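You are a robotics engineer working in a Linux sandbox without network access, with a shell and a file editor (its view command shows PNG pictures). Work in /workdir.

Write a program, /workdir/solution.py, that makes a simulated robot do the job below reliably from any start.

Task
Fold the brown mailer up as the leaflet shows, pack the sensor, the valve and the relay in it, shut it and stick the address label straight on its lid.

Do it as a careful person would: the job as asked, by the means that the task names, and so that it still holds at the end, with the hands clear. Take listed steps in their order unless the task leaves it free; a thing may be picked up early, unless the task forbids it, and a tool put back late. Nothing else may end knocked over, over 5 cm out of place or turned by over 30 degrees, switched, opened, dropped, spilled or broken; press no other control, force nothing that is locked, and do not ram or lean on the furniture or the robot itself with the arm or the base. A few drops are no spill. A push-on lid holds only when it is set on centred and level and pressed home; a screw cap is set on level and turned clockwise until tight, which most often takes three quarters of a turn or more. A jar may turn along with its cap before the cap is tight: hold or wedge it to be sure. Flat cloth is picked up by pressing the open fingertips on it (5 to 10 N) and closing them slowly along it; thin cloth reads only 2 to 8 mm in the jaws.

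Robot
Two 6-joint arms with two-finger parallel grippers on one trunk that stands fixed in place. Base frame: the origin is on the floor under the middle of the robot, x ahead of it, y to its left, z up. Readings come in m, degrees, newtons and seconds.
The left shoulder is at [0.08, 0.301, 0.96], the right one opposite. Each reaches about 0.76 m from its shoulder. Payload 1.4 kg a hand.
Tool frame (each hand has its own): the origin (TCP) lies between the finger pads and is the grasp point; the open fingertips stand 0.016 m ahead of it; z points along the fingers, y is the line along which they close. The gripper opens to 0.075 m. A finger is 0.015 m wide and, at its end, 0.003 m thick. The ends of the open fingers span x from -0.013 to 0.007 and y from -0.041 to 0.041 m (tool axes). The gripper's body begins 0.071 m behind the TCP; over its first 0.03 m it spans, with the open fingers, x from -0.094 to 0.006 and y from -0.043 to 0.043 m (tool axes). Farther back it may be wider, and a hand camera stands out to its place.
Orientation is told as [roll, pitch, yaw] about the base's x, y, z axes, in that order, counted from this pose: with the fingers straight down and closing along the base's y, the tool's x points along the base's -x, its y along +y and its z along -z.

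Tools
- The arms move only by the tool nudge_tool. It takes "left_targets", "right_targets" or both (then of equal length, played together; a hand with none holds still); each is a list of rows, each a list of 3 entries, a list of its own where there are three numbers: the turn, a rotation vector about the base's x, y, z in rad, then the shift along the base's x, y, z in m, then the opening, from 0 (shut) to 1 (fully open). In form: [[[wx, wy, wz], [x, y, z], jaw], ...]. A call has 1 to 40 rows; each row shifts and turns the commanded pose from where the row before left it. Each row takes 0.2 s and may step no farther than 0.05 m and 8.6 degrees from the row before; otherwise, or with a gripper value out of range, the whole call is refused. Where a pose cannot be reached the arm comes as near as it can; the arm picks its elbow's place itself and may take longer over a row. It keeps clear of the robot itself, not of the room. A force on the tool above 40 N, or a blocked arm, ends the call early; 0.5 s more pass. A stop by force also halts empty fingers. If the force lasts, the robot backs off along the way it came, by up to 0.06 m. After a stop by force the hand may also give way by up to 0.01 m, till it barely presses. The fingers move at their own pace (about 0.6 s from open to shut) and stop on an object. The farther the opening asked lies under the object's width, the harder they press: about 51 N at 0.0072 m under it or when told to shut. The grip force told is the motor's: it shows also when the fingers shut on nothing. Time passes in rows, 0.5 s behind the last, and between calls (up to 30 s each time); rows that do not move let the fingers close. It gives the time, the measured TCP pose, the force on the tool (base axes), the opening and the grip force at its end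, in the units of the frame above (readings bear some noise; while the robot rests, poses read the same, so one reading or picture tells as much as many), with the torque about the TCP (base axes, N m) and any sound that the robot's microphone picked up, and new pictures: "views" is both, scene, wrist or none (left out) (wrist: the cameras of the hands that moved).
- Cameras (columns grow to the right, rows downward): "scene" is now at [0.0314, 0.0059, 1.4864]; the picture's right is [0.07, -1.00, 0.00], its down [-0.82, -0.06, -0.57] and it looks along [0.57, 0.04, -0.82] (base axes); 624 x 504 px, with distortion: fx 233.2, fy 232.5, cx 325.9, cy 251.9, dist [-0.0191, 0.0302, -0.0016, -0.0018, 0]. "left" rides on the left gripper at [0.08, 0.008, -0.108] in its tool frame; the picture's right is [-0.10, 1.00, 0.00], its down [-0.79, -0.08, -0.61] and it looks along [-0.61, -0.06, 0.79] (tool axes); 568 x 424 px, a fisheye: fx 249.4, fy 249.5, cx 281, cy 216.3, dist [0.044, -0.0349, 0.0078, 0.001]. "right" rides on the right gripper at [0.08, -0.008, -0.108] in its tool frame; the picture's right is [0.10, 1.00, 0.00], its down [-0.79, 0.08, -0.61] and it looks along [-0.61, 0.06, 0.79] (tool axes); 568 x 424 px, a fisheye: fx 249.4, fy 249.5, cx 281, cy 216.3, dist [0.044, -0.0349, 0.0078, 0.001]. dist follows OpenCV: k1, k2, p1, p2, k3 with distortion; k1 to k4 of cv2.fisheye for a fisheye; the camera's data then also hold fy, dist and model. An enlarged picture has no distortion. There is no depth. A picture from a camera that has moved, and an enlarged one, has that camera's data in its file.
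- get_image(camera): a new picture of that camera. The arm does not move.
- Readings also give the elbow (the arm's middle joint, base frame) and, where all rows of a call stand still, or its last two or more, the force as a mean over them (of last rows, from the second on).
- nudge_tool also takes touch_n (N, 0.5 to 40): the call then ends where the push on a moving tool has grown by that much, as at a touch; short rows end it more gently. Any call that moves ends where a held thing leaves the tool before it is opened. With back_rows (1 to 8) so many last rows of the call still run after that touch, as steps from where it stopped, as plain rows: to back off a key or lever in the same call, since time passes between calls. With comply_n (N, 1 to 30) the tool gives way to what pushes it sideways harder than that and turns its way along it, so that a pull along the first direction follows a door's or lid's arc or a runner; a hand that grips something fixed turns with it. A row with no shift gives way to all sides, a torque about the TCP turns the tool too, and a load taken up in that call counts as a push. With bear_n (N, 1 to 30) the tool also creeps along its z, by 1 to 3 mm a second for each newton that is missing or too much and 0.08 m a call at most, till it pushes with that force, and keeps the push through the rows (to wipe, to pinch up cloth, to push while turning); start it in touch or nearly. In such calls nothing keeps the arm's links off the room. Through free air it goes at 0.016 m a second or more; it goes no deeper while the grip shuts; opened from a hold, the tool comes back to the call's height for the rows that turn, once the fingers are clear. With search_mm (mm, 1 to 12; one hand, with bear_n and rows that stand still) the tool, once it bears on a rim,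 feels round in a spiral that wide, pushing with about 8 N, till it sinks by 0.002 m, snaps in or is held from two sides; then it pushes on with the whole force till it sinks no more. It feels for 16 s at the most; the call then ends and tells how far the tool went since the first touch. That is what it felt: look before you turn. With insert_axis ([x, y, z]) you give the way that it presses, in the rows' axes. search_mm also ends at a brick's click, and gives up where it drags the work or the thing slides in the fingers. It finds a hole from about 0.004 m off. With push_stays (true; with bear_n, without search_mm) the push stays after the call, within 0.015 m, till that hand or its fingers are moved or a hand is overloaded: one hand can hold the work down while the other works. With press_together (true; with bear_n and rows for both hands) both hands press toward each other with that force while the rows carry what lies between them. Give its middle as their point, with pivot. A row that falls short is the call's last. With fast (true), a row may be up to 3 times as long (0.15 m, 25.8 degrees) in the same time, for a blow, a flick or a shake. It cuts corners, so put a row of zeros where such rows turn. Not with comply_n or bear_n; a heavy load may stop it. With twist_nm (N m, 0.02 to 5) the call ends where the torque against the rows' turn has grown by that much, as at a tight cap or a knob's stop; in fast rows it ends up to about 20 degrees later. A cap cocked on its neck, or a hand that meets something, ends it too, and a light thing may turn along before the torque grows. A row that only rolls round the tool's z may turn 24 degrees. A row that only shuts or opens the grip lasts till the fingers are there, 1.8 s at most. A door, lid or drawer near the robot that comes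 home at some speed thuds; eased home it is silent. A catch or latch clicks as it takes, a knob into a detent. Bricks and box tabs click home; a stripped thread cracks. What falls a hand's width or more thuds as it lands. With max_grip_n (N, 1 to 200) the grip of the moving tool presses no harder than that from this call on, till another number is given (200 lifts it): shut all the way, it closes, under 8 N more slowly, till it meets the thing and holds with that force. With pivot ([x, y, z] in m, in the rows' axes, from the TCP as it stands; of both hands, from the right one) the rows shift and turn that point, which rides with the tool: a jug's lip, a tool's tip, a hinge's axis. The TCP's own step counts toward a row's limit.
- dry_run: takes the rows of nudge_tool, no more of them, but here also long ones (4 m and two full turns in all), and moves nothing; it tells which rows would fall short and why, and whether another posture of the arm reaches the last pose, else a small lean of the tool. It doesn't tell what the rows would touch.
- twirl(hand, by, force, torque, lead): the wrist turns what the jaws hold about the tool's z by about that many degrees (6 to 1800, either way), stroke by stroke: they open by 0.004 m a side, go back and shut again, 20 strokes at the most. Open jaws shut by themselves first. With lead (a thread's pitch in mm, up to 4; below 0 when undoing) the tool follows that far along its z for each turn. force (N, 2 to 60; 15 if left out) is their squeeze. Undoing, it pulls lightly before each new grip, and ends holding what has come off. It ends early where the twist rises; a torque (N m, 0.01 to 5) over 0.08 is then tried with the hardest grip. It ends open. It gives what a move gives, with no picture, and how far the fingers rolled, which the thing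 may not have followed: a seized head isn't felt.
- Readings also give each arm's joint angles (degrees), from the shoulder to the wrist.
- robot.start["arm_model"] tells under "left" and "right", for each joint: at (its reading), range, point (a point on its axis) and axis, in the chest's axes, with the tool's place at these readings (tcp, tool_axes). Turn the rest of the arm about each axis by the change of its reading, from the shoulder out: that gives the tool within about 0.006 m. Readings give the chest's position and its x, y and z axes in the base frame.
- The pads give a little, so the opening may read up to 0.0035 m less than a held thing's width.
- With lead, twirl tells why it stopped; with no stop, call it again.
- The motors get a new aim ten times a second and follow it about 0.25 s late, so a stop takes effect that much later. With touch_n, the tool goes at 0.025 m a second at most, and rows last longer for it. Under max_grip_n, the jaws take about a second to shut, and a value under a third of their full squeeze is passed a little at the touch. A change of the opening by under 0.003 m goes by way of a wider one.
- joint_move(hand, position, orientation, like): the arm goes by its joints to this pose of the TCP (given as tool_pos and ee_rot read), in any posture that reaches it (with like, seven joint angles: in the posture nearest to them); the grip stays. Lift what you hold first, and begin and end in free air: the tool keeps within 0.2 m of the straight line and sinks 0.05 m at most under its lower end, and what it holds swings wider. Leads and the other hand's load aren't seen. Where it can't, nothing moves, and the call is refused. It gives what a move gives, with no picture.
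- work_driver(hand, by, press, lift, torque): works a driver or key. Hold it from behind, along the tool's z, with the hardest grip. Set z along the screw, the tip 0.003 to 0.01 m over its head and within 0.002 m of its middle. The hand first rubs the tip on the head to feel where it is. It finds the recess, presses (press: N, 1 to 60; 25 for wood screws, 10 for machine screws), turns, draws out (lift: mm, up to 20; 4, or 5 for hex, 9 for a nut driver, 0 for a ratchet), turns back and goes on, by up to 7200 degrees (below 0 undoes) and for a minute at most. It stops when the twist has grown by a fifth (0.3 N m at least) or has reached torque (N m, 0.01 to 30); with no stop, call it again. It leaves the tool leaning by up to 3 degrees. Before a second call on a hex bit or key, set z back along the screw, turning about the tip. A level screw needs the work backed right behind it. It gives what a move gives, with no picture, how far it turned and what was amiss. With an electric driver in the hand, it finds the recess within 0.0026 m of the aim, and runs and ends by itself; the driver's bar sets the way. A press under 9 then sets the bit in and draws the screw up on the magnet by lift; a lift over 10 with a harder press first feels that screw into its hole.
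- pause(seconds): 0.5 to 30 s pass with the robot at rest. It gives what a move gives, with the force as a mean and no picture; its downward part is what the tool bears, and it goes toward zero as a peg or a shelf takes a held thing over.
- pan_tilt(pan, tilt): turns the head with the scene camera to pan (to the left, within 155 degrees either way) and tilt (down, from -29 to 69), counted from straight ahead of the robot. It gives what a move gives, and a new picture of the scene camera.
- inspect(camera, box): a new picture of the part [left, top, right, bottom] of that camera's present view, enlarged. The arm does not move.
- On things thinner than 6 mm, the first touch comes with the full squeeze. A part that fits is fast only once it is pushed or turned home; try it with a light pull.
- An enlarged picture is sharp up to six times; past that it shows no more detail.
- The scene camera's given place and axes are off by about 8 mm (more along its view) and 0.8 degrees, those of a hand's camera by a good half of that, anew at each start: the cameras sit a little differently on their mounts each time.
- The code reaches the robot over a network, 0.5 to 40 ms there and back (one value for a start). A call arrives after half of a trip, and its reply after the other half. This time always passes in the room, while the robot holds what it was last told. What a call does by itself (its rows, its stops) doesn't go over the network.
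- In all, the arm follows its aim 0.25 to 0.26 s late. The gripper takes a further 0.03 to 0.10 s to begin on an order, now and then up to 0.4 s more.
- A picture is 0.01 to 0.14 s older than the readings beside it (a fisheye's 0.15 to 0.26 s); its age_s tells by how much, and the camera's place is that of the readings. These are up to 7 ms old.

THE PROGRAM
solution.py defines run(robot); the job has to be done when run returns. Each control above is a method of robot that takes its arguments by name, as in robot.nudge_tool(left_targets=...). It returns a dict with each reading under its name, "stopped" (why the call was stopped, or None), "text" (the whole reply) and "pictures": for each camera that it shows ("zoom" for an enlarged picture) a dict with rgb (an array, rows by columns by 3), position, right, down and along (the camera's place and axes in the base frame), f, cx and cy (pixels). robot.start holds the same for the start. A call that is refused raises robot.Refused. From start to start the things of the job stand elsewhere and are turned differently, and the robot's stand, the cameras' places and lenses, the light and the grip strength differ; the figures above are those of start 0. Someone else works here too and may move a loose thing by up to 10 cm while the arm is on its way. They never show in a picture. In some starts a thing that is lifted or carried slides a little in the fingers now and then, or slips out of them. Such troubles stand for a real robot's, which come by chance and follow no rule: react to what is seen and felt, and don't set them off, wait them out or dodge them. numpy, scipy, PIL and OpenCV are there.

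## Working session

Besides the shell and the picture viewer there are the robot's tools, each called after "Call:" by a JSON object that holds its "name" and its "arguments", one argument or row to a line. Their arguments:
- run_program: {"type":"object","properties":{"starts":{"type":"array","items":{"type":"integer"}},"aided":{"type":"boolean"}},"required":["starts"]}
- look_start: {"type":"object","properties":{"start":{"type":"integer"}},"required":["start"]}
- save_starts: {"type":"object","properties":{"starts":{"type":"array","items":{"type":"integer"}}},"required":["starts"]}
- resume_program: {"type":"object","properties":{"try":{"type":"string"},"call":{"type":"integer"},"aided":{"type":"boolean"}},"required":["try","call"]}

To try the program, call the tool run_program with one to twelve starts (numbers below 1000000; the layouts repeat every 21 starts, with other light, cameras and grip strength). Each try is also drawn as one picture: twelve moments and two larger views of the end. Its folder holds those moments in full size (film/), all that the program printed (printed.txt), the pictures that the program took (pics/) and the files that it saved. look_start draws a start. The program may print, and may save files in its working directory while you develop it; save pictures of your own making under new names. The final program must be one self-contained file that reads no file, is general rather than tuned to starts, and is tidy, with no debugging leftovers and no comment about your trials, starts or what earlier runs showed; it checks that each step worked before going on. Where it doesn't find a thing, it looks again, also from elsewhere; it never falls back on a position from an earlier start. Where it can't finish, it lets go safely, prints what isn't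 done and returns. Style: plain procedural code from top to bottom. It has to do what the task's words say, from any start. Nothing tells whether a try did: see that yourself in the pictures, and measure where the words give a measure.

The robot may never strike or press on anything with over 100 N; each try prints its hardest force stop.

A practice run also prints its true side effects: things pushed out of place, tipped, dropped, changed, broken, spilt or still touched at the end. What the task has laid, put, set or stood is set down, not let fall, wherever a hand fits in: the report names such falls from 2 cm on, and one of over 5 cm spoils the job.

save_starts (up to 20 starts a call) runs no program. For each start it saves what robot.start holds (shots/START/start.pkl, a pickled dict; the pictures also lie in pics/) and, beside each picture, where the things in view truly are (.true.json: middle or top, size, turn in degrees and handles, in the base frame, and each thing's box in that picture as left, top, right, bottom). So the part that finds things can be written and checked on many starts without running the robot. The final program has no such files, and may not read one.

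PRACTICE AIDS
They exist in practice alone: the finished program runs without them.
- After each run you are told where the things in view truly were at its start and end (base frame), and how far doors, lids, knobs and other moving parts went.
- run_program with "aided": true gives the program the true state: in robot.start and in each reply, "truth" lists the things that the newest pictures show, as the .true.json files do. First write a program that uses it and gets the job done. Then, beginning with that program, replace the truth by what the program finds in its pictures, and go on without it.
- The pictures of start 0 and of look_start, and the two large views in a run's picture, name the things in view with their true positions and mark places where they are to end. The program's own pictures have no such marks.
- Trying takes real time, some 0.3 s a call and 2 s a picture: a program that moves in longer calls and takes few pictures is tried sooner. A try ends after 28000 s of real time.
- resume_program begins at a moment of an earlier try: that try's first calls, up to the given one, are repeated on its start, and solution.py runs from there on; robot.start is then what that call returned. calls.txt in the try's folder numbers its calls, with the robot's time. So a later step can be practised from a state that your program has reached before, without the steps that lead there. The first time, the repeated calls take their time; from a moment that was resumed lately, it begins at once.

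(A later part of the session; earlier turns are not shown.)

View /workdir/scratch/m.png

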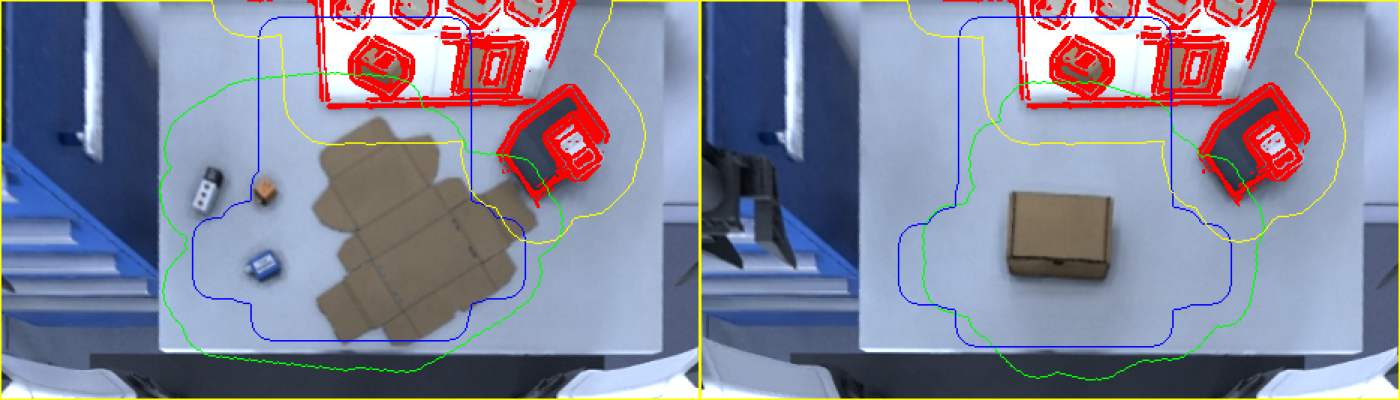

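```bash
cd /workdir && ls && wc -l src/*.py && cat src/g_parts.py
```

```text
__pycache__
dev
pics
runs
scratch
shots
solution.py
src
start0
   115 src/a_base.py
    97 src/b_model.py
   191 src/c_see.py
   228 src/d_move.py
   212 src/e_find.py
   340 src/f_fold.py
   487 src/g_parts.py
   221 src/h_lid.py
   197 src/i_label.py
   179 src/j_job.py
  2267 total
# ---------------------------------------------------------------- the table

def cell(p):
    """The row and column of places in a picture from above."""
    return tuple(np.moveaxis(np.clip((np.asarray(p)[..., :2] - (100, -700)) / 3, 0, (266, 466)).round().astype(int), -1, 0))


def blank_outline(pose):
    return at(pose, np.vstack([points[0][::3] for points, _ in RIMS.values()]))


def spots(places, radius):
    """A picture from above of all that is near some places."""
    free = np.ones((267, 467), np.uint8)
    free[cell(places)] = 0
    return 3 * cv2.distanceTransform(free, cv2.DIST_L2, 5) < radius


def find_table():
    """The table's front and left edge: the first straight borders outward from the blank."""
    log = np.log(from_above(S['view'], scene_camera(S['view']), S['view']['rgb'][..., 0].astype(np.float32)) + 6)
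    log[spots(blank_outline(S['box']), 45)] = np.nan
    row, column = cell(at(S['box'], [0, 50, 0]))

    def border(strip):
        step = strip[2:] - strip[:-2]
        alike = np.maximum((step > 0.055).sum(1), (step < -0.055).sum(1))
        return 3 * np.argmax(np.r_[alike > np.maximum(0.6 * np.isfinite(step).sum(1), 45), True])

    S['front'] = 100 + 3 * (row + 30) - border(log[row + 30::-1, max(column - 130, 0):column + 150])
    first = cell([S['front'] + 30, 0])[0]
    S['edge'] = -700 + 3 * column + border(log[first:first + 150, column:].T)


def on_table(place, inside):
    return S['front'] + inside < place[0] < S['front'] + 680 and S['edge'] - 1000 + inside < place[1] < S['edge'] - inside


def map_room(parts):
    """How far each place is from the things on the table that are neither the blank nor a part."""
    log = np.log(from_above(S['view'], scene_camera(S['view']), S['view']['rgb'].astype(np.float32).mean(2)) + 6)
    busy = abs(cv2.GaussianBlur(log, (0, 0), 1) - cv2.GaussianBlur(log, (0, 0), 2.5)) > 0.05
    x, y = np.mgrid[100:900:3, -700:700:3]
    busy &= (x > S['front'] + 20) & (y < S['edge'] - 20) & (y > S['edge'] - 970)
    floor = np.mgrid[-230:231:6, -124:300:6].reshape(2, -1).T
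    floor = np.c_[floor, 0 * floor[:, 0]][FLAT[floor[:, 1] + 150, floor[:, 0] + 250] > 0]
    busy &= ~spots(at(S['box'], floor), 20) & ~spots([p[:3, 3] for p in parts], 70)
    S['room'] = np.minimum(3 * cv2.distanceTransform((~busy).astype(np.uint8), cv2.DIST_L2, 5), 200).round()


# ---------------------------------------------------------------- finding the parts
# A part's own axes: the origin is on the table under the place to grip, x runs along it.

# The height of each part, its width, and its patches from above: colour, middle, length and width.
PARTS = {'valve': (18, 27, [('dark', 28, 28, 26), ('pale', -14, 56, 27)]),
         'relay': (21, 28, [('orange', -2.5, 30, 28), ('dark', 15, 5, 28)]),
         'sensor': (17, 42, [('blue', 0, 50, 42), ('pale', 0, 37, 22)])}


def colours(pic):
    """How blue, orange, dark and pale each pixel is, from 0 to 1, beside the table round it."""
    log = np.log(cv2.GaussianBlur(pic['rgb'].astype(np.float32), (0, 0), 0.6) + 6)
    grey = (abs(pic['warm']) < 0.1) & (pic['valid'] > 0)
    grey &= log[..., 1] > np.percentile(log[..., 1][grey], 70) - 0.35
    small = cv2.resize(np.dstack([log[..., 1] * grey, grey]).astype(np.float32), None, fx=0.125, fy=0.125, interpolation=cv2.INTER_AREA)
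    total, share = np.moveaxis(cv2.resize(cv2.GaussianBlur(small, (0, 0), 4), grey.shape[::-1]), -1, 0)
    light = log[..., 1] - (total + 0.01 * np.median(log[..., 1][grey])) / (share + 0.01)
    redder = log[..., 0] - log[..., 1]
    redder = (redder - np.median(redder[grey])) * pic['valid']
    plain = np.interp(abs(pic['warm']), [0.25, 0.4], [1, 0]) * pic['valid']
    maps = dict(blue=np.interp(pic['warm'], [-0.6, -0.35], [1, 0]) * pic['valid'],
                orange=np.interp(redder, [0.24, 0.31], [0, 1]),
                dark=np.interp(light, [-0.8, -0.5], [1, 0]) * plain, pale=np.interp(light, [-0.2, 0.05], [0, 1]) * plain,
                light=np.exp(light))
    return {k: m.astype(np.float32) for k, m in maps.items()}


def part_picture(name, yaw, foot):
    """The colours of a part as they show on the plane of its top, where its foot appears shifted; 1.5 mm a pixel."""
    patches = PARTS[name][2]
    picture = np.zeros((81, 81), np.uint8)
    for drop, shown in ((foot, [i for i, p in enumerate(patches) if p[3] > 25]), (0, range(len(patches)))):
        for i in shown:
            _, x, length, width = patches[i]
            top = at(turn(Z, yaw), [(x + a * length / 2, b * width / 2, 0) for a in (1, -1) for b in (1, -1)])[:, :2]
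            hull = cv2.convexHull(((np.vstack([top, top + drop])[:, ::-1] / 1.5 + 40) * 8).astype(np.int32))
            cv2.fillConvexPoly(picture, hull, 0 if np.any(drop) and patches[i][0] == 'pale' else i + 1, shift=3)
    return {k: np.isin(picture, [i + 1 for i, p in enumerate(patches) if p[0] == k]).astype(np.float32) for k, *_ in patches}


def valve_ports(light, yaw):
    """How well each place of a picture from above shows the valve's row of three dark ports."""
    x, y = np.mgrid[-60:61:1.5, -60:61:1.5]
    u, v = x * cos(yaw) + y * sin(yaw) + 14, y * cos(yaw) - x * sin(yaw)
    body = ((abs(u) < 24) & (abs(v) < 11)).astype(np.float32)
    ports = np.interp(np.hypot(wrap(u, 16.8), v), [3.5, 6.5], [0, 1])
    ports = (body * (ports - ports[body > 0].mean())).astype(np.float32)
    total, squares, fit = (cv2.matchTemplate(a, b, cv2.TM_CCORR) for a, b in ((light, body), (light ** 2, body), (light, ports)))
    return fit / np.linalg.norm(ports) / np.sqrt((squares - total ** 2 / body.sum()).clip(0) + 2)


def without_fingers(h):
    """A picture of a hand's camera, in which the open fingers do not count."""
    pic = picture(h)
    finger = np.vstack([FINGER_EDGE, [(7, 52, -24), (7, 67, -46), (7, 67, -62), (7, 40, -62), (-96, 40, -62), (-72, 67, -46)]])
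    for points in (finger, finger * [1, -1, 1], [(x, y, z) for x in (-96, 7) for y in (-50, 0, 50) for z in (-62, -110)]):
        hull = cv2.convexHull(project(pic, at(inv(S[h]['mount']), points)).astype(np.int32))
        cv2.fillConvexPoly(pic['valid'], hull, 0)
    pic['valid'] = cv2.erode(pic['valid'], np.ones((9, 9), np.uint8))
    return pic


def see_part(name, pic, camera, least, near=None):
    """The pose of a part in a picture, where it fits at least so well; or None."""
    height, _, patches = PARTS[name]
    maps = colours(pic)
    _, _, boxes, middles = cv2.connectedComponentsWithStats((from_above(pic, camera, maps[patches[0][0]], height) > 0.5).astype(np.uint8))
    places = [np.array([100 + 3 * i, -700 + 3 * j]) for (*_, area), (j, i) in zip(boxes, middles) if 20 < area < 500]
    if near is not None:
        places = [p for p in places + [near[:2, 3]] if np.linalg.norm(p - near[:2, 3]) < 130]
    found = [(least, None)]
    for place in [np.r_[p, TABLE + height] for p in places if on_table(p, 20)]:
        x, y = np.mgrid[-105:106:1.5, -105:106:1.5]
        px = project(pic, at(inv(camera), place + np.stack([x, y, 0 * x], -1)))
        seen = {k: sample(m, px) for k, m in maps.items()}
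        foot = (camera[:2, 3] - place[:2]) * height / (camera[2, 3] - TABLE)

        def fit(yaw):
            score = 0
            for k, shape in part_picture(name, yaw, foot).items():
                weight, rim = (0.4, 0) if k == 'pale' else (1, 4)
                shape = shape - 0.6 * (cv2.dilate(shape, np.ones((2 * rim + 1, 2 * rim + 1))) - shape)
                worth = np.sqrt(shape.clip(0).sum())
                score = score + np.dstack([cv2.matchTemplate(seen[k], shape, cv2.TM_CCORR) / worth, np.full((61, 61), worth)]) * weight
            score = score[..., 0] / score[..., 1]
            _, best, _, (j, i) = cv2.minMaxLoc(0.35 * score + 0.5 * valve_ports(seen['light'], yaw) if name == 'valve' else score)
            return best, place[0] + 1.5 * (i - 30), place[1] + 1.5 * (j - 30), yaw

        rough = max(fit(yaw) for yaw in range(0, 360, 15))[3]
        best, x, y, yaw = max(fit(rough + d) for d in range(-9, 10, 3))
        debug('part', name, round(best, 2), round(x), round(y), yaw)
        found.append((best, flat_pose(x, y, yaw)))
    return max(found, key=lambda f: f[0])[1]


def find_parts(*names):
    """Finds parts with the scene camera: on the left first, then all over the table with the arms aside."""
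    missing = list(names)
    for least in (0.52, 0.4):
        for x, y, half in ((480, 270, 340), (480, 330, 300), (450, 0, 250), (480, -300, 320), (680, 150, 300)):
            pic = enlarged([x, y, TABLE], half)
            for name in list(missing):
                part = see_part(name, pic, scene_camera(pic), least)
                if part is not None:
                    S['parts'][name] = part
                    missing.remove(name)
            if not missing:
                return
            travel(**{h: [aside(h)] for h in SIDE})
    raise Failed('the %s is not to be seen' % missing[0])


# ---------------------------------------------------------------- carrying the parts

HAND = np.array([(x, y, z) for x in (-96, -45, 7) for y in (-48, 48) for z in (-62, -84)] + [(0, -42, 16), (0, 42, 16)]
                + [(x, 0, -120) for x in (50, 80, 105)] + [(x, y, z) for x in (-80, -10) for y in (-35, 35) for z in (-140, -200, -260)])
GRIP = 13.5  # how high over its foot a part is gripped
SLOTS = {'valve': (-48, 8, 19), 'relay': (48, 6, -19), 'sensor': (0, 6, 0)}  # where each lies in the box, and how the hand leans there


def gripping(pose, slant, up=0, **more):
    """The way of fingers that have a part between them; they slant along its x axis."""
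    return aim([0, 0, GRIP + up], [sin(slant), 0, -cos(slant)], Y, [0, 0, 8], frame=pose, **more)


def unhindered(h, ways):
    """Whether a hand passes these ways clear of the standing box, the feeder, the leaflet and what stands beside the table."""
    path = [ways[0]] + [w for a, b in zip(ways, ways[1:]) for w in between(h, a, {**b, 'free': True}, 45)]
    points = np.vstack([at(w['pose'], HAND) for w in path])
    x, y, z = at(inv(S['box']), points).T
    near_box = (abs(x) < 105) & (abs(y) < 72) & (z < 85) | (abs(x) < 150) & (y > 50) & (y < 110) & (z < 260)
    crowded = (S['room'][cell(points)] < 6) & (z < np.where(points[:, 0] > S['front'] + 480, 300, 90))
    beside = (points[:, 1] > S['edge'] + 20) & (points[:, 0] > S['front'] + 160) & (z < 260)
    return all(leeway(h, w['pose']) > 4 for w in ways) and not np.any(crowded | beside | near_box & (S['folds'].get('back', 0) > 45))


def route_to(goal, slant):
    """The ways that take a held part over its place; into the box they lead over the left wall."""
    if goal[2, 3] < TABLE + 1:
        return [gripping(goal, slant, 60)]
    level = S['box'] @ flat_pose(0, 0, 90, 0)
    return [gripping(S['box'] @ flat_pose(-215, -10, 90, 0), slant, 90), gripping(level @ shift(0, -at(inv(S['box']), goal[:3, 3])[0], 0), slant, 90)]


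def plan_grip(name, goal):
    """The hand, the part's pose as the jaws will turn it, and the slant, with which it can go to a goal; or None."""
    boxed = goal[2, 3] > TABLE + 1
    options = [(abs(skew) + abs(slant - (35 if boxed else 15)) / 2 + 25 * (spin % 180 > 0) + 60 * (h == 'right'), h, spin + skew, slant)
               for h in (['left'] if boxed else SIDE) for spin in range(0, 360, 90 if name == 'relay' and not boxed else 180)
               for skew in (0, 12, -12, 24, -24) for slant in (range(30, 46, 5) if boxed else range(0, 61, 10))]
    for _, h, spin, slant in sorted(options):
        part = S['parts'][name] @ turn(Z, spin)
        ways = [ready(h), gripping(part, slant, 60), gripping(part, slant), gripping(part, slant, 60)] + route_to(goal, slant)[:1]
        if unhindered(h, ways + [gripping(goal, slant)] * (not boxed)):
            return h, part, slant


def drag_part(name, goal):
    """Drags a part that cannot be gripped toward a goal, with shut fingers on the far half of its top."""
    toward = unit((goal - S['parts'][name])[:3, 3] * [1, 1, 0])
    place = S['parts'][name][:3, 3] - 6 * toward
    length = np.clip(np.linalg.norm(goal[:2, 3] - place[:2]), 40, 110)
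    radial = np.degrees(np.arctan2(place[1] - 300, place[0] - 60))
    for swing, slant, roll in itertools.product((0, -25, 25, -50, 50), (30, 40, 50, 57, 64), (0, 60, -60, 90, -90)):
        frame = flat_pose(*place[:2], radial + swing)
        fingers, pull = np.array([sin(slant), 0, -cos(slant)]), frame[:3, :3].T @ toward
        ways = [aim(along * pull + (PARTS[name][0] + up) * Z, fingers, at(turn(fingers, roll), Y), [6 * cos(roll), 0, 16],
                    force * (0.5 * pull * (along > 0) - Z), frame, jaw=0)
                for along, up, force in ((50, 80, 0), (0, 20, 0), (0, 0, 0), (0, 0, 4), (5, 0, 4), (length, 0, 4), (length, 0, 0), (length + 10, 60, 0))]
        if unhindered('left', [ready('left')] + ways):
            debug('drag', swing, slant, roll)
            travel(left=[ready('left')] + ways[:2])
            settle('left', close=2)
            move(step=10, left=ways[2:4])
            rep('left')
            move(step=10, left=ways[4:])
            travel(left=[ready('left')])
            return
    raise Failed('the %s is out of reach' % name)


def come_over(name, goal):
    """Brings a hand over a part and follows the part if it has moved; returns the grip, or None where there is none."""
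    for _ in range(3):
        plan = plan_grip(name, goal)
        if plan is None:
            return None
        h, part, slant = plan
        debug('carry', name, h, slant, round(heading(part)))
        travel(**{h: [ready(h), gripping(part, slant, 60, jaw=OPEN)]})
        seen = see_part(name, without_fingers(h), hand_camera(h), 0.39, part)
        debug('seen', None if seen is None else ((inv(S['parts'][name]) @ seen)[:2, 3], round(wrap(heading(seen) - heading(S['parts'][name]), 180))))
        if seen is not None and np.linalg.norm((seen - part)[:2, 3]) < 15 and abs(wrap(heading(seen) - heading(S['parts'][name]), 180)) < 25:
            return h, shift(*(seen - part)[:2, 3], 0) @ part, slant
        travel(**{h: [ready(h), parked(h)]})
        find_parts(name)
    plan = plan_grip(name, goal)
    if plan is not None:
        travel(**{plan[0]: [ready(plan[0]), gripping(*plan[1:], 60, jaw=OPEN)]})
    return plan


def lower(h, goal, slant):
    """Lowers a held part onto its place, and tries a little to each side where it lands on something."""
    for aside in (0, 7, -7):
        place = goal @ shift(0, aside, 0)
        move(step=12, **{h: [gripping(place, slant, 30)]})
        settle(h, close=3, tries=2)
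        move(step=6, **{h: [gripping(place, slant), gripping(place, slant, force=-Z)]})
        rep(h, 'down')
        if miss(h)[2] < 8:
            break
    move(rest=2, **{h: [gripping(place, slant, jaw=gap(h) + 8)]})
    S['carried'] = None
    move(step=12, **{h: [gripping(place, slant, 25)]})


def carry(name, goal):
    """Picks a part up and sets it down at a goal; tells whether it got there."""
    plan = come_over(name, goal)
    if plan is None:
        return False
    h, part, slant = plan
    width = PARTS[name][1]
    move(step=12, **{h: [gripping(part, slant, 30, jaw=width + 30), gripping(part, slant, 12)]})
    settle(h, close=3, tries=1)
    move(step=5, **{h: [gripping(part, slant)]})
    move(rest=3, **{h: [gripping(part, slant, jaw=0)]})
    S['carried'] = plan
    rep(h, 'grip')
    move(step=15, **{h: [gripping(part, slant, 60)]})
    route = route_to(goal, slant)
    for passed, w in enumerate(route + [None]):
        if gap(h) < 10:
            S['carried'] = None
            travel(**{h: [S[h]['way']] + route[:passed][::-1] + [ready(h)]})
            return False
        if w:
            travel(**{h: [w]})
    lower(h, goal, slant)
    move(step=15, **{h: route[-1:]})
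    travel(**{h: route[::-1] + [ready(h)]})
    return True


def free_place(name, taken):
    """A pose near the left arm, away from the places that are taken."""
    others = [p[:3, 3] for other, p in S['parts'].items() if other != name]
    x, y = np.mgrid[100:900:3, -700:700:3]
    free = ~taken & (S['room'] > 70) & (x > S['front'] + 60) & (y < S['edge'] - 55) & (np.hypot(x - 60, y - 300) < 620)
    for p in others:
        free &= np.hypot((x - p[0]) / 105, (y - p[1]) / 85) > 1
    if not free.any():
        raise Failed('there is no room for the %s' % name)
    best = np.argmin(np.where(free, np.hypot(x - 520, y - 330), 1e9))
    return flat_pose(x.flat[best], y.flat[best], 0)


def put_aside(name, taken):
    """Sets a part down near the left arm, or drags it closer where there is no grip for that."""
    goal = free_place(name, taken)
    if plan_grip(name, goal) is None:
        drag_part(name, goal)
    else:
        carry(name, goal)


def clear_away(taken):
    """Takes the parts off the places that the blank and the hands need."""
    for _ in range(10):
        name = next((name for name, part in S['parts'].items() if taken[cell(part[:3, 3])]), None)
        if name is None:
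            return
        put_aside(name, cv2.dilate(taken.astype(np.uint8), np.ones((7, 7))) > 0)
        park()
        find_parts(*PARTS)
    raise Failed('the parts cannot be cleared away')


def in_box(part):
    x, y, _ = at(inv(S['box']), part[:3, 3])
    return abs(x) < 85 and abs(y) < 58


def pack(name):
    """Lays a part in its place in the box."""
    x, y, lean = SLOTS[name]
    for _ in range(6):
        find_parts(name)
        if in_box(S['parts'][name]):
            return
        goal = S['box'] @ flat_pose(x, y, 90, CARD + abs(lean) / 5) @ turn(X, lean, GRIP * Z)
        if plan_grip(name, goal) is None:
            put_aside(name, spots(area(S['box'], 170, -130, 400), 60))
            done = False
        else:
            done = carry(name, goal)
        check(5, lid=4)
        pic = enlarged(at(S['box'], [0, 0, 20]), 200)
        part = see_part(name, pic, scene_camera(pic), 0.4, goal)
        debug('packed', name, done, None if part is None else (at(inv(S['box']), part[:3, 3])[:2], round(heading(inv(S['box']) @ part))), parts_truth())
        if done and part is not None and in_box(part):
            S['parts'][name] = part
            return
    raise Failed('the %s cannot be packed' % name)


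# ---------------------------------------------------------------- bringing the blank into place

MIDDLE = shift(0, 35, 0)  # the point round which it is turned


def area(pose, half, near, far):
    """Points all over an oblong before the mailer's pose."""
    return at(pose, [(x, y, 0) for x in np.linspace(-half, half, half // 6) for y in np.linspace(near, far, (far - near) // 12)])


def crowding(points, wanted):
    return np.sum((wanted - S['room'][cell(points)]).clip(0) ** 2) / wanted ** 2


def work_pose():
    """Where the blank can be folded with room for the hands, and with the fewest parts in the way."""
    def cost(pose):
        x, y = pose[:2, 3]
        hands = np.vstack([area(pose, 320, -55, 85), area(pose, 190, -85, 200)])
        return 30 * crowding(hands, 10) + 10 * crowding(blank_outline(pose), 10) + abs(y) + 3 * max(y + 400 - S['edge'], 0) - x

    return min((flat_pose(max(x, S['front'] + 78), y, -90) for x in (383, 389, 395) for y in range(-100, 141, 10)), key=cost)


def swept_by(route):
    """The points that the blank's outline passes on a route of (x, y, yaw) of its middle."""
    stations = np.vstack([np.linspace(a, b, 10) for a, b in zip(route, route[1:])])
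    outline = blank_outline(inv(MIDDLE))[::2, :2] @ [1, 1j]
    points = outline * np.exp(1j * np.radians(stations[:, 2:])) + (stations[:, :2] @ [1, 1j])[:, None]
    return np.stack([points.real, points.imag], -1).reshape(-1, 2)


def station(pose):
    return np.array([*(pose @ MIDDLE)[:2, 3], heading(pose)])


def plan_route(goal):
    """The route to a pose that keeps the blank off the feeder and the leaflet, straight or by way of a place to turn."""
    a, b = station(S['box']), station(goal)
    short = wrap(b[2] - a[2])
    routes = []
    for spin in [short] + [short - 360 * np.sign(short)] * bool(abs(short) > 100):
        end = np.r_[b[:2], a[2] + spin]
        routes += [np.array([a, end])] + [np.array([a] + [(x, y, a[2] + t * spin) for t in turns] + [end])
                                         for x in range(int(b[0]) - 30, int(b[0]) + 60, 30) for y in range(-120, 151, 30)
                                         for turns in ([0], [0.5], [1], [0, 1])]
    return min(routes, key=lambda r: crowding(swept_by(r), 18) / (len(r) - 1) + len(r) + abs(np.diff(r, axis=0)).sum() / 100)


def solid_spot(point):
    """The nearest place on the flat blank that is clear of its edges, creases and slots."""
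    plain = cv2.dilate(FLAT, np.ones((33, 39))) == cv2.erode(FLAT, np.ones((33, 39)))
    places = np.argwhere(plain & (FLAT > 0))[:, ::-1] - (250, 150)
    return places[np.linalg.norm(places - point[:2], axis=1).argmin()]


def slide(goal):
    """Drags the blank toward (x, y, yaw) with the shut fingers of both hands, turning it by 50 degrees at the most."""
    start = station(S['box'])
    spin = wrap(goal[2] - start[2])
    path = np.r_[goal[:2] - start[:2], spin] / (abs(spin) // 50 + 1)

    def pressing(h, t, down, drag=0):
        s = SIDE[h]
        spot = solid_spot(at(MIDDLE @ turn(Z, -start[2] - 0.5 * path[2]), [0, 100 * s, 0]))
        places = [at(flat_pose(*(start + u * path)) @ inv(MIDDLE), [*spot, CARD + 1]) for u in (t, t + 0.01)]
        radial = (places[0] - [60, 300 * s, 0]) * [1, 1, 0]
        fingers = unit(radial) * np.clip((np.linalg.norm(radial) - 420) / 250, 0, 0.8) - Z
        return aim(places[0], fingers, at(turn(Z, (t - 0.5) * path[2]), Y), frame=np.eye(4), jaw=0,
                   force=down * (drag * unit(places[1] - places[0]) - Z))

    travel(**{h: [shifted(pressing(h, 0, 0), 90 * Z, jaw=0), shifted(pressing(h, 0, 0), 20 * Z)] for h in SIDE})
    move(step=8, **{h: [pressing(h, 0, 0), pressing(h, 0, 7)] for h in SIDE})
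    move(step=15, rest=1, **{h: [pressing(h, t, 7, 0.55) for t in np.linspace(0, 1, 6)] for h in SIDE})
    lift(left=0, right=0)
    S['box'] = flat_pose(*(start + path)) @ inv(MIDDLE)
    park()
    look(moved=25, half=330)


def slide_to(stop, slack):
    for _ in range(7):
        off = stop - station(S['box'])
        if max(np.linalg.norm(off[:2]) / 12, abs(wrap(off[2])) / 3.5) < slack:
            return
        slide(stop)
    raise Failed('the blank does not slide into place')


def place_blank():
    """Clears the parts away and slides the blank to where it is to be folded."""
    goal = S['place'] = work_pose()
    route = plan_route(goal)
    debug('route', route)
    later = S['later'] = shutting_pose(goal)
    hands = np.vstack([area(goal, 285, -45, 20), area(goal, 170, -130, 125), area(later, 165, -130, 400), blank_outline(goal)])
    clear_away(spots(swept_by(route), 55) | spots(hands, 50))
    for stop in route[1:-1]:
        slide_to(stop, 2)
    slide_to(route[-1], 1)


def shutting_pose(pose):
    """Where the box is packed and shut."""
    x = max(418, S['front'] + 72)
    y = min(range(-100, 141, 10), key=lambda y: 30 * crowding(area(flat_pose(x, y, -90), 125, -85, 85), 10) + abs(y - np.interp(pose[1, 3], [20, 60], [-30, 10])))
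    return flat_pose(x, y, -90)


def drag_box(goal):
    """Takes the box to a pose by its front wall."""
    for _ in range(3):
        if np.linalg.norm((goal - S['box'])[:2, 3]) < 10 and abs(wrap(heading(goal) - heading(S['box']))) < 2.5:
            return
        h = 'left' if S['box'][1, 3] > 60 else 'right'
        hold = on_front_wall(h, 0)
        travel(**{h: [idle(hold, 90, jaw=36), idle(hold, 45)]})
        move(step=12, **{h: [hold] + [{**hold, 'jaw': 0}] * 4})
        pull = 0.6 * unit((goal - S['box'])[:3, 3])
        S['box'] = goal
        move(step=10, rest=1, **{h: [{**on_front_wall(h, 0), 'force': pull}]})
        lift(90, **{h: 36})
        park()
        look(moved=8, unsure={'lid': 4})


def on_front_wall(h, down):
    return aim([-30 * SIDE[h], -61, 42], [0.45 * SIDE[h], 0, -1], SIDE[h] * Y, force=-down * Z)
```

```bash
cd /workdir && cat src/j_job.py && cat dev/e32.py && cat dev/e33.py && cat dev/mk.sh && cat scratch/lg.py
```

```text
# ---------------------------------------------------------------- the job

def survey():
    travel(**{h: [aside(h)] for h in SIDE})
    calibrate(*find_mailer())
    S['view'] = picture('scene')
    look(moved=3, half=330)
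    find_table()
    S['parts'] = {}
    find_parts(*PARTS)
    map_room(S['parts'].values())


def fold_back_ear(h):
    crease_back_ear(h)
    check(**{'back_ear' + LETTER[h]: 35})
    require(fold('back_ear' + LETTER[h]) > 70, 'a back ear does not stay up')


def fold_front_wall():
    if fold('front') < 6:
        start_front_crease()
        check(front=4)
        require(fold('front') > 5, 'the front wall does not stay off the table')
    for _ in range(2):
        crease_front()
        check(front=8, front_earL=15, front_earR=15)
        if see_front_wall() > 82:
            break
    require(fold('front') > 72, 'the front wall does not stay up')


def fold_front_ear(h):
    if see_front_ear(h) < 75:
        crease_front_ear(h)
        check(front=3)
    require(see_front_ear(h) >= 75, 'a front ear does not stay in')


def first_hand():
    return 'right' if S['place'][1, 3] > 35 else 'left'


def raise_first_flap():
    h = first_hand()
    crease_side(h)
    lift(**{h: OPEN, OTHER[h]: 36})
    check(**{'outer' + LETTER[h]: 18})
    require(fold('outer' + LETTER[h]) > 28, 'a side flap does not stay up')


def fold_side(first):
    h = first_hand() if first else OTHER[first_hand()]
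    if fold('top' + LETTER[h]) == 0:
        S['clicks'] = 0
        roll_side(h, raise_back(OTHER[h]) if first else crease_side(h))
    check(10, back=4, lid=3)
    if S['clicks'] < 2 and not flap_shows(h):
        press_side(h)
        check(back=3, lid=3)
    require(not flap_shows(h), 'a side wall does not stay down')


def place_box():
    S['place'] = S['later']
    drag_box(S['place'])


def fold_wings():
    turn_wings()
    check(10, lid=4, wingL=15, wingR=15)
    require(min(fold('wingL'), fold('wingR')) > 35, 'a wing does not stay in')


def fold_wing(h):
    flatten_wing(h)
    check(10, lid=4, **{'wing' + LETTER[h]: 15})
    require(fold('wing' + LETTER[h]) > 80, 'a wing does not stay square to the lid')


def fold_tuck():
    hold = hold_rim()
    turn_tuck(hold)
    tip_lid(hold)
    check(12, back=3, lid=6, tuck=6)
    require(fold('tuck') > 35, 'the tuck flap does not stay bent')


def shut_lid():
    if 38 < lid_angle() < 68:
        raise_lid(hold_rim())
        check(12, lid=10, tuck=10)
        fold_tuck()
    hold = hold_rim()
    if lid_angle() < 68:
        view_lid()
        tuck_in(hold)
    else:
        travel(left=[shifted(on_lid(lid_angle(), -10, 0, 66), [-20, 0, 60], jaw=66)])
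    press_lid(hold)
    see_lid()
    require(lid_angle() > SHUT, 'the lid does not stay shut')


def stick_label():
    if S['pinch']:
        lay_label()
    press_label()


# Each step: what it does, its function and arguments, and the folds that are unsure when it has failed.
STEPS = (('finding the things', survey, [], []),
         ('placing the blank', place_blank, [], []),
         ('the left back ear', fold_back_ear, ['left'], ['back_earL']),
         ('the front wall', fold_front_wall, [], ['front', 'front_earL', 'front_earR']),
         ('the right back ear', fold_back_ear, ['right'], ['back_earR']),
         ('the left front ear', fold_front_ear, ['left'], []),
         ('the right front ear', fold_front_ear, ['right'], []),
         ('the first side flap', raise_first_flap, [], ['outerL', 'outerR']),
         ('the first side wall', fold_side, [True], ['back']),
         ('the second side wall', fold_side, [False], ['back']),
         ('placing the box', place_box, [], []),
         *[('packing the ' + name, pack, [name], []) for name in SLOTS],
         ('placing the packed box', place_box, [], []),
         ('the wings', fold_wings, [], ['lid', 'wingL', 'wingR']),
         ('the left wing', fold_wing, ['left'], ['wingL']),
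         ('the right wing', fold_wing, ['right'], ['wingR']),
         ('the tuck flap', fold_tuck, [], ['lid', 'tuck']),
         ('shutting the lid', shut_lid, [], []),
         ('taking the label', take_label, [], []),
         ('sticking the label on', stick_label, [], []))


def withdraw():
    """Puts a carried part back, lets go of the card and parks the hands; the label stays between the fingers."""
    for h in SIDE:
        S[h].update(trim=np.zeros(6), local=np.zeros(6))
        S[h]['way'] = way(tool_pose(h))
    if S['carried'] and gap(S['carried'][0]) > 10:
        h, part, slant = S['carried']
        move(step=15, **{h: [shifted(S[h]['way'], max(0, 100 - where(h)[2]) * Z), gripping(part, slant, 90)]})
        lower(h, part, slant)
    ways = {}
    for h in SIDE:
        w = {**S[h]['way'], 'jaw': 0 if h == 'right' and S['pinch'] else min(gap(h) + 18, OPEN)}
        up = np.clip(220 - where(h)[2], 0, 120)
        ways[h] = [w] * 3 + [backed(w, up / 4), shifted(backed(w, up / 4), [-up / 3 * SIDE[h], 0, up])]
    move(step=15, **ways)
    travel(**{h: [parked(h) | {'jaw': None}] for h in SIDE})


def look_anew(unsure):
    """Finds the mailer and its unsure folds again, and brings it back to its place."""
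    if fold('lid') > 15 and not unsure:
        look(moved=15, unsure={'lid': 10}, needed=False)
        see_lid()
    elif S['place'] is not None:
        check(15, **dict.fromkeys(unsure, 35))
        if apart(S['box'], S['place']) > 45 and fold('front') > 70:
            drag_box(S['place'])
        elif apart(S['box'], S['place']) > 45 and S['folds']:
            slide_to(station(S['place']), 1)


def attempt(step, arguments, unsure):
    """Does a step, three times at the most; tells whether it worked."""
    for again in (False, True, True):
        try:
            if again:
                withdraw()
                look_anew(unsure)
            step(*arguments)
            return True
        except Exception as trouble:
            debug(traceback.format_exc())
            print('Trouble:', trouble)
    return False


def run(robot):
    D['file']=True
    if STATE: restore(robot)
    else: begin(robot); S['step']=0
    while S['step']<len(STEPS):
        what,*a=STEPS[S['step']]
        if not attempt(*a):
            _print('FAILED in',what,'call',D['n'])
            try: withdraw()
            except Exception: print(traceback.format_exc())
            return
        S['step']+=1; checkpoint('%02d'%S['step']); print('   done:',what)
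        if S['step']==globals().get('UNTIL'): break
def run(robot):
    D['file']=True
    if STATE: restore(robot)
    else: begin(robot); S['step']=0
    while S['step']<len(STEPS):
        what,*a=STEPS[S['step']]
        if not attempt(*a):
            _print('FAILED in',what,'call',D['n'])
            try: withdraw()
            except Exception: print(traceback.format_exc())
            return
        S['step']+=1; checkpoint('%02d'%S['step']); print('   done:',what)
        if S['step']==globals().get('UNTIL'): break
UNTIL=20; PEEK=True
#!/bin/bash
# mk.sh prog.py [run:checkpoint ...]
cd /workdir; cat src/[a-y]_*.py dev/dbg.py $1 > solution.py; shift
python3 - "$@" >> solution.py <<'P'
import sys,pickle,zlib,base64
out={}
for a in sys.argv[1:]:
    run,ck=a.split(':'); t=open(f'runs/{run}/ck_{ck}.txt').read(); n=int(open(f'runs/{run}/ck_{ck}.n').read())
    out[pickle.loads(zlib.decompress(base64.b64decode(t)))['reply']['time']]=(t,n); print(run,'call',n,file=sys.stderr)
print('STATE=',out or None)
P
python3 -m py_compile solution.py
exec(open('/workdir/dev/L.py').read())
def load(run):
    L=[]
    with open(f'/workdir/runs/{run}/log.pkl','rb') as f:
        while True:
            try: L.append(pickle.load(f))
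            except EOFError: break
    return L
def state(run,ck):
    S.update(pickle.loads(zlib.decompress(base64.b64decode(open(f'/workdir/runs/{run}/ck_{ck}.txt').read()))))
def pics(run):
    out=[]
    for n,r in load(run):
        for k,p in r.get('pictures',{}).items():
            p=dict(p); p['rgb']=cv2.imdecode(p['rgb'],1); p['truth']={t['name']:t for t in r.get('truth') or []}; p['key']=k; out.append(p)
    return out
def bright(im,q=93): return np.clip(im*(225/np.percentile(im,q)),0,255).astype('u1')
```

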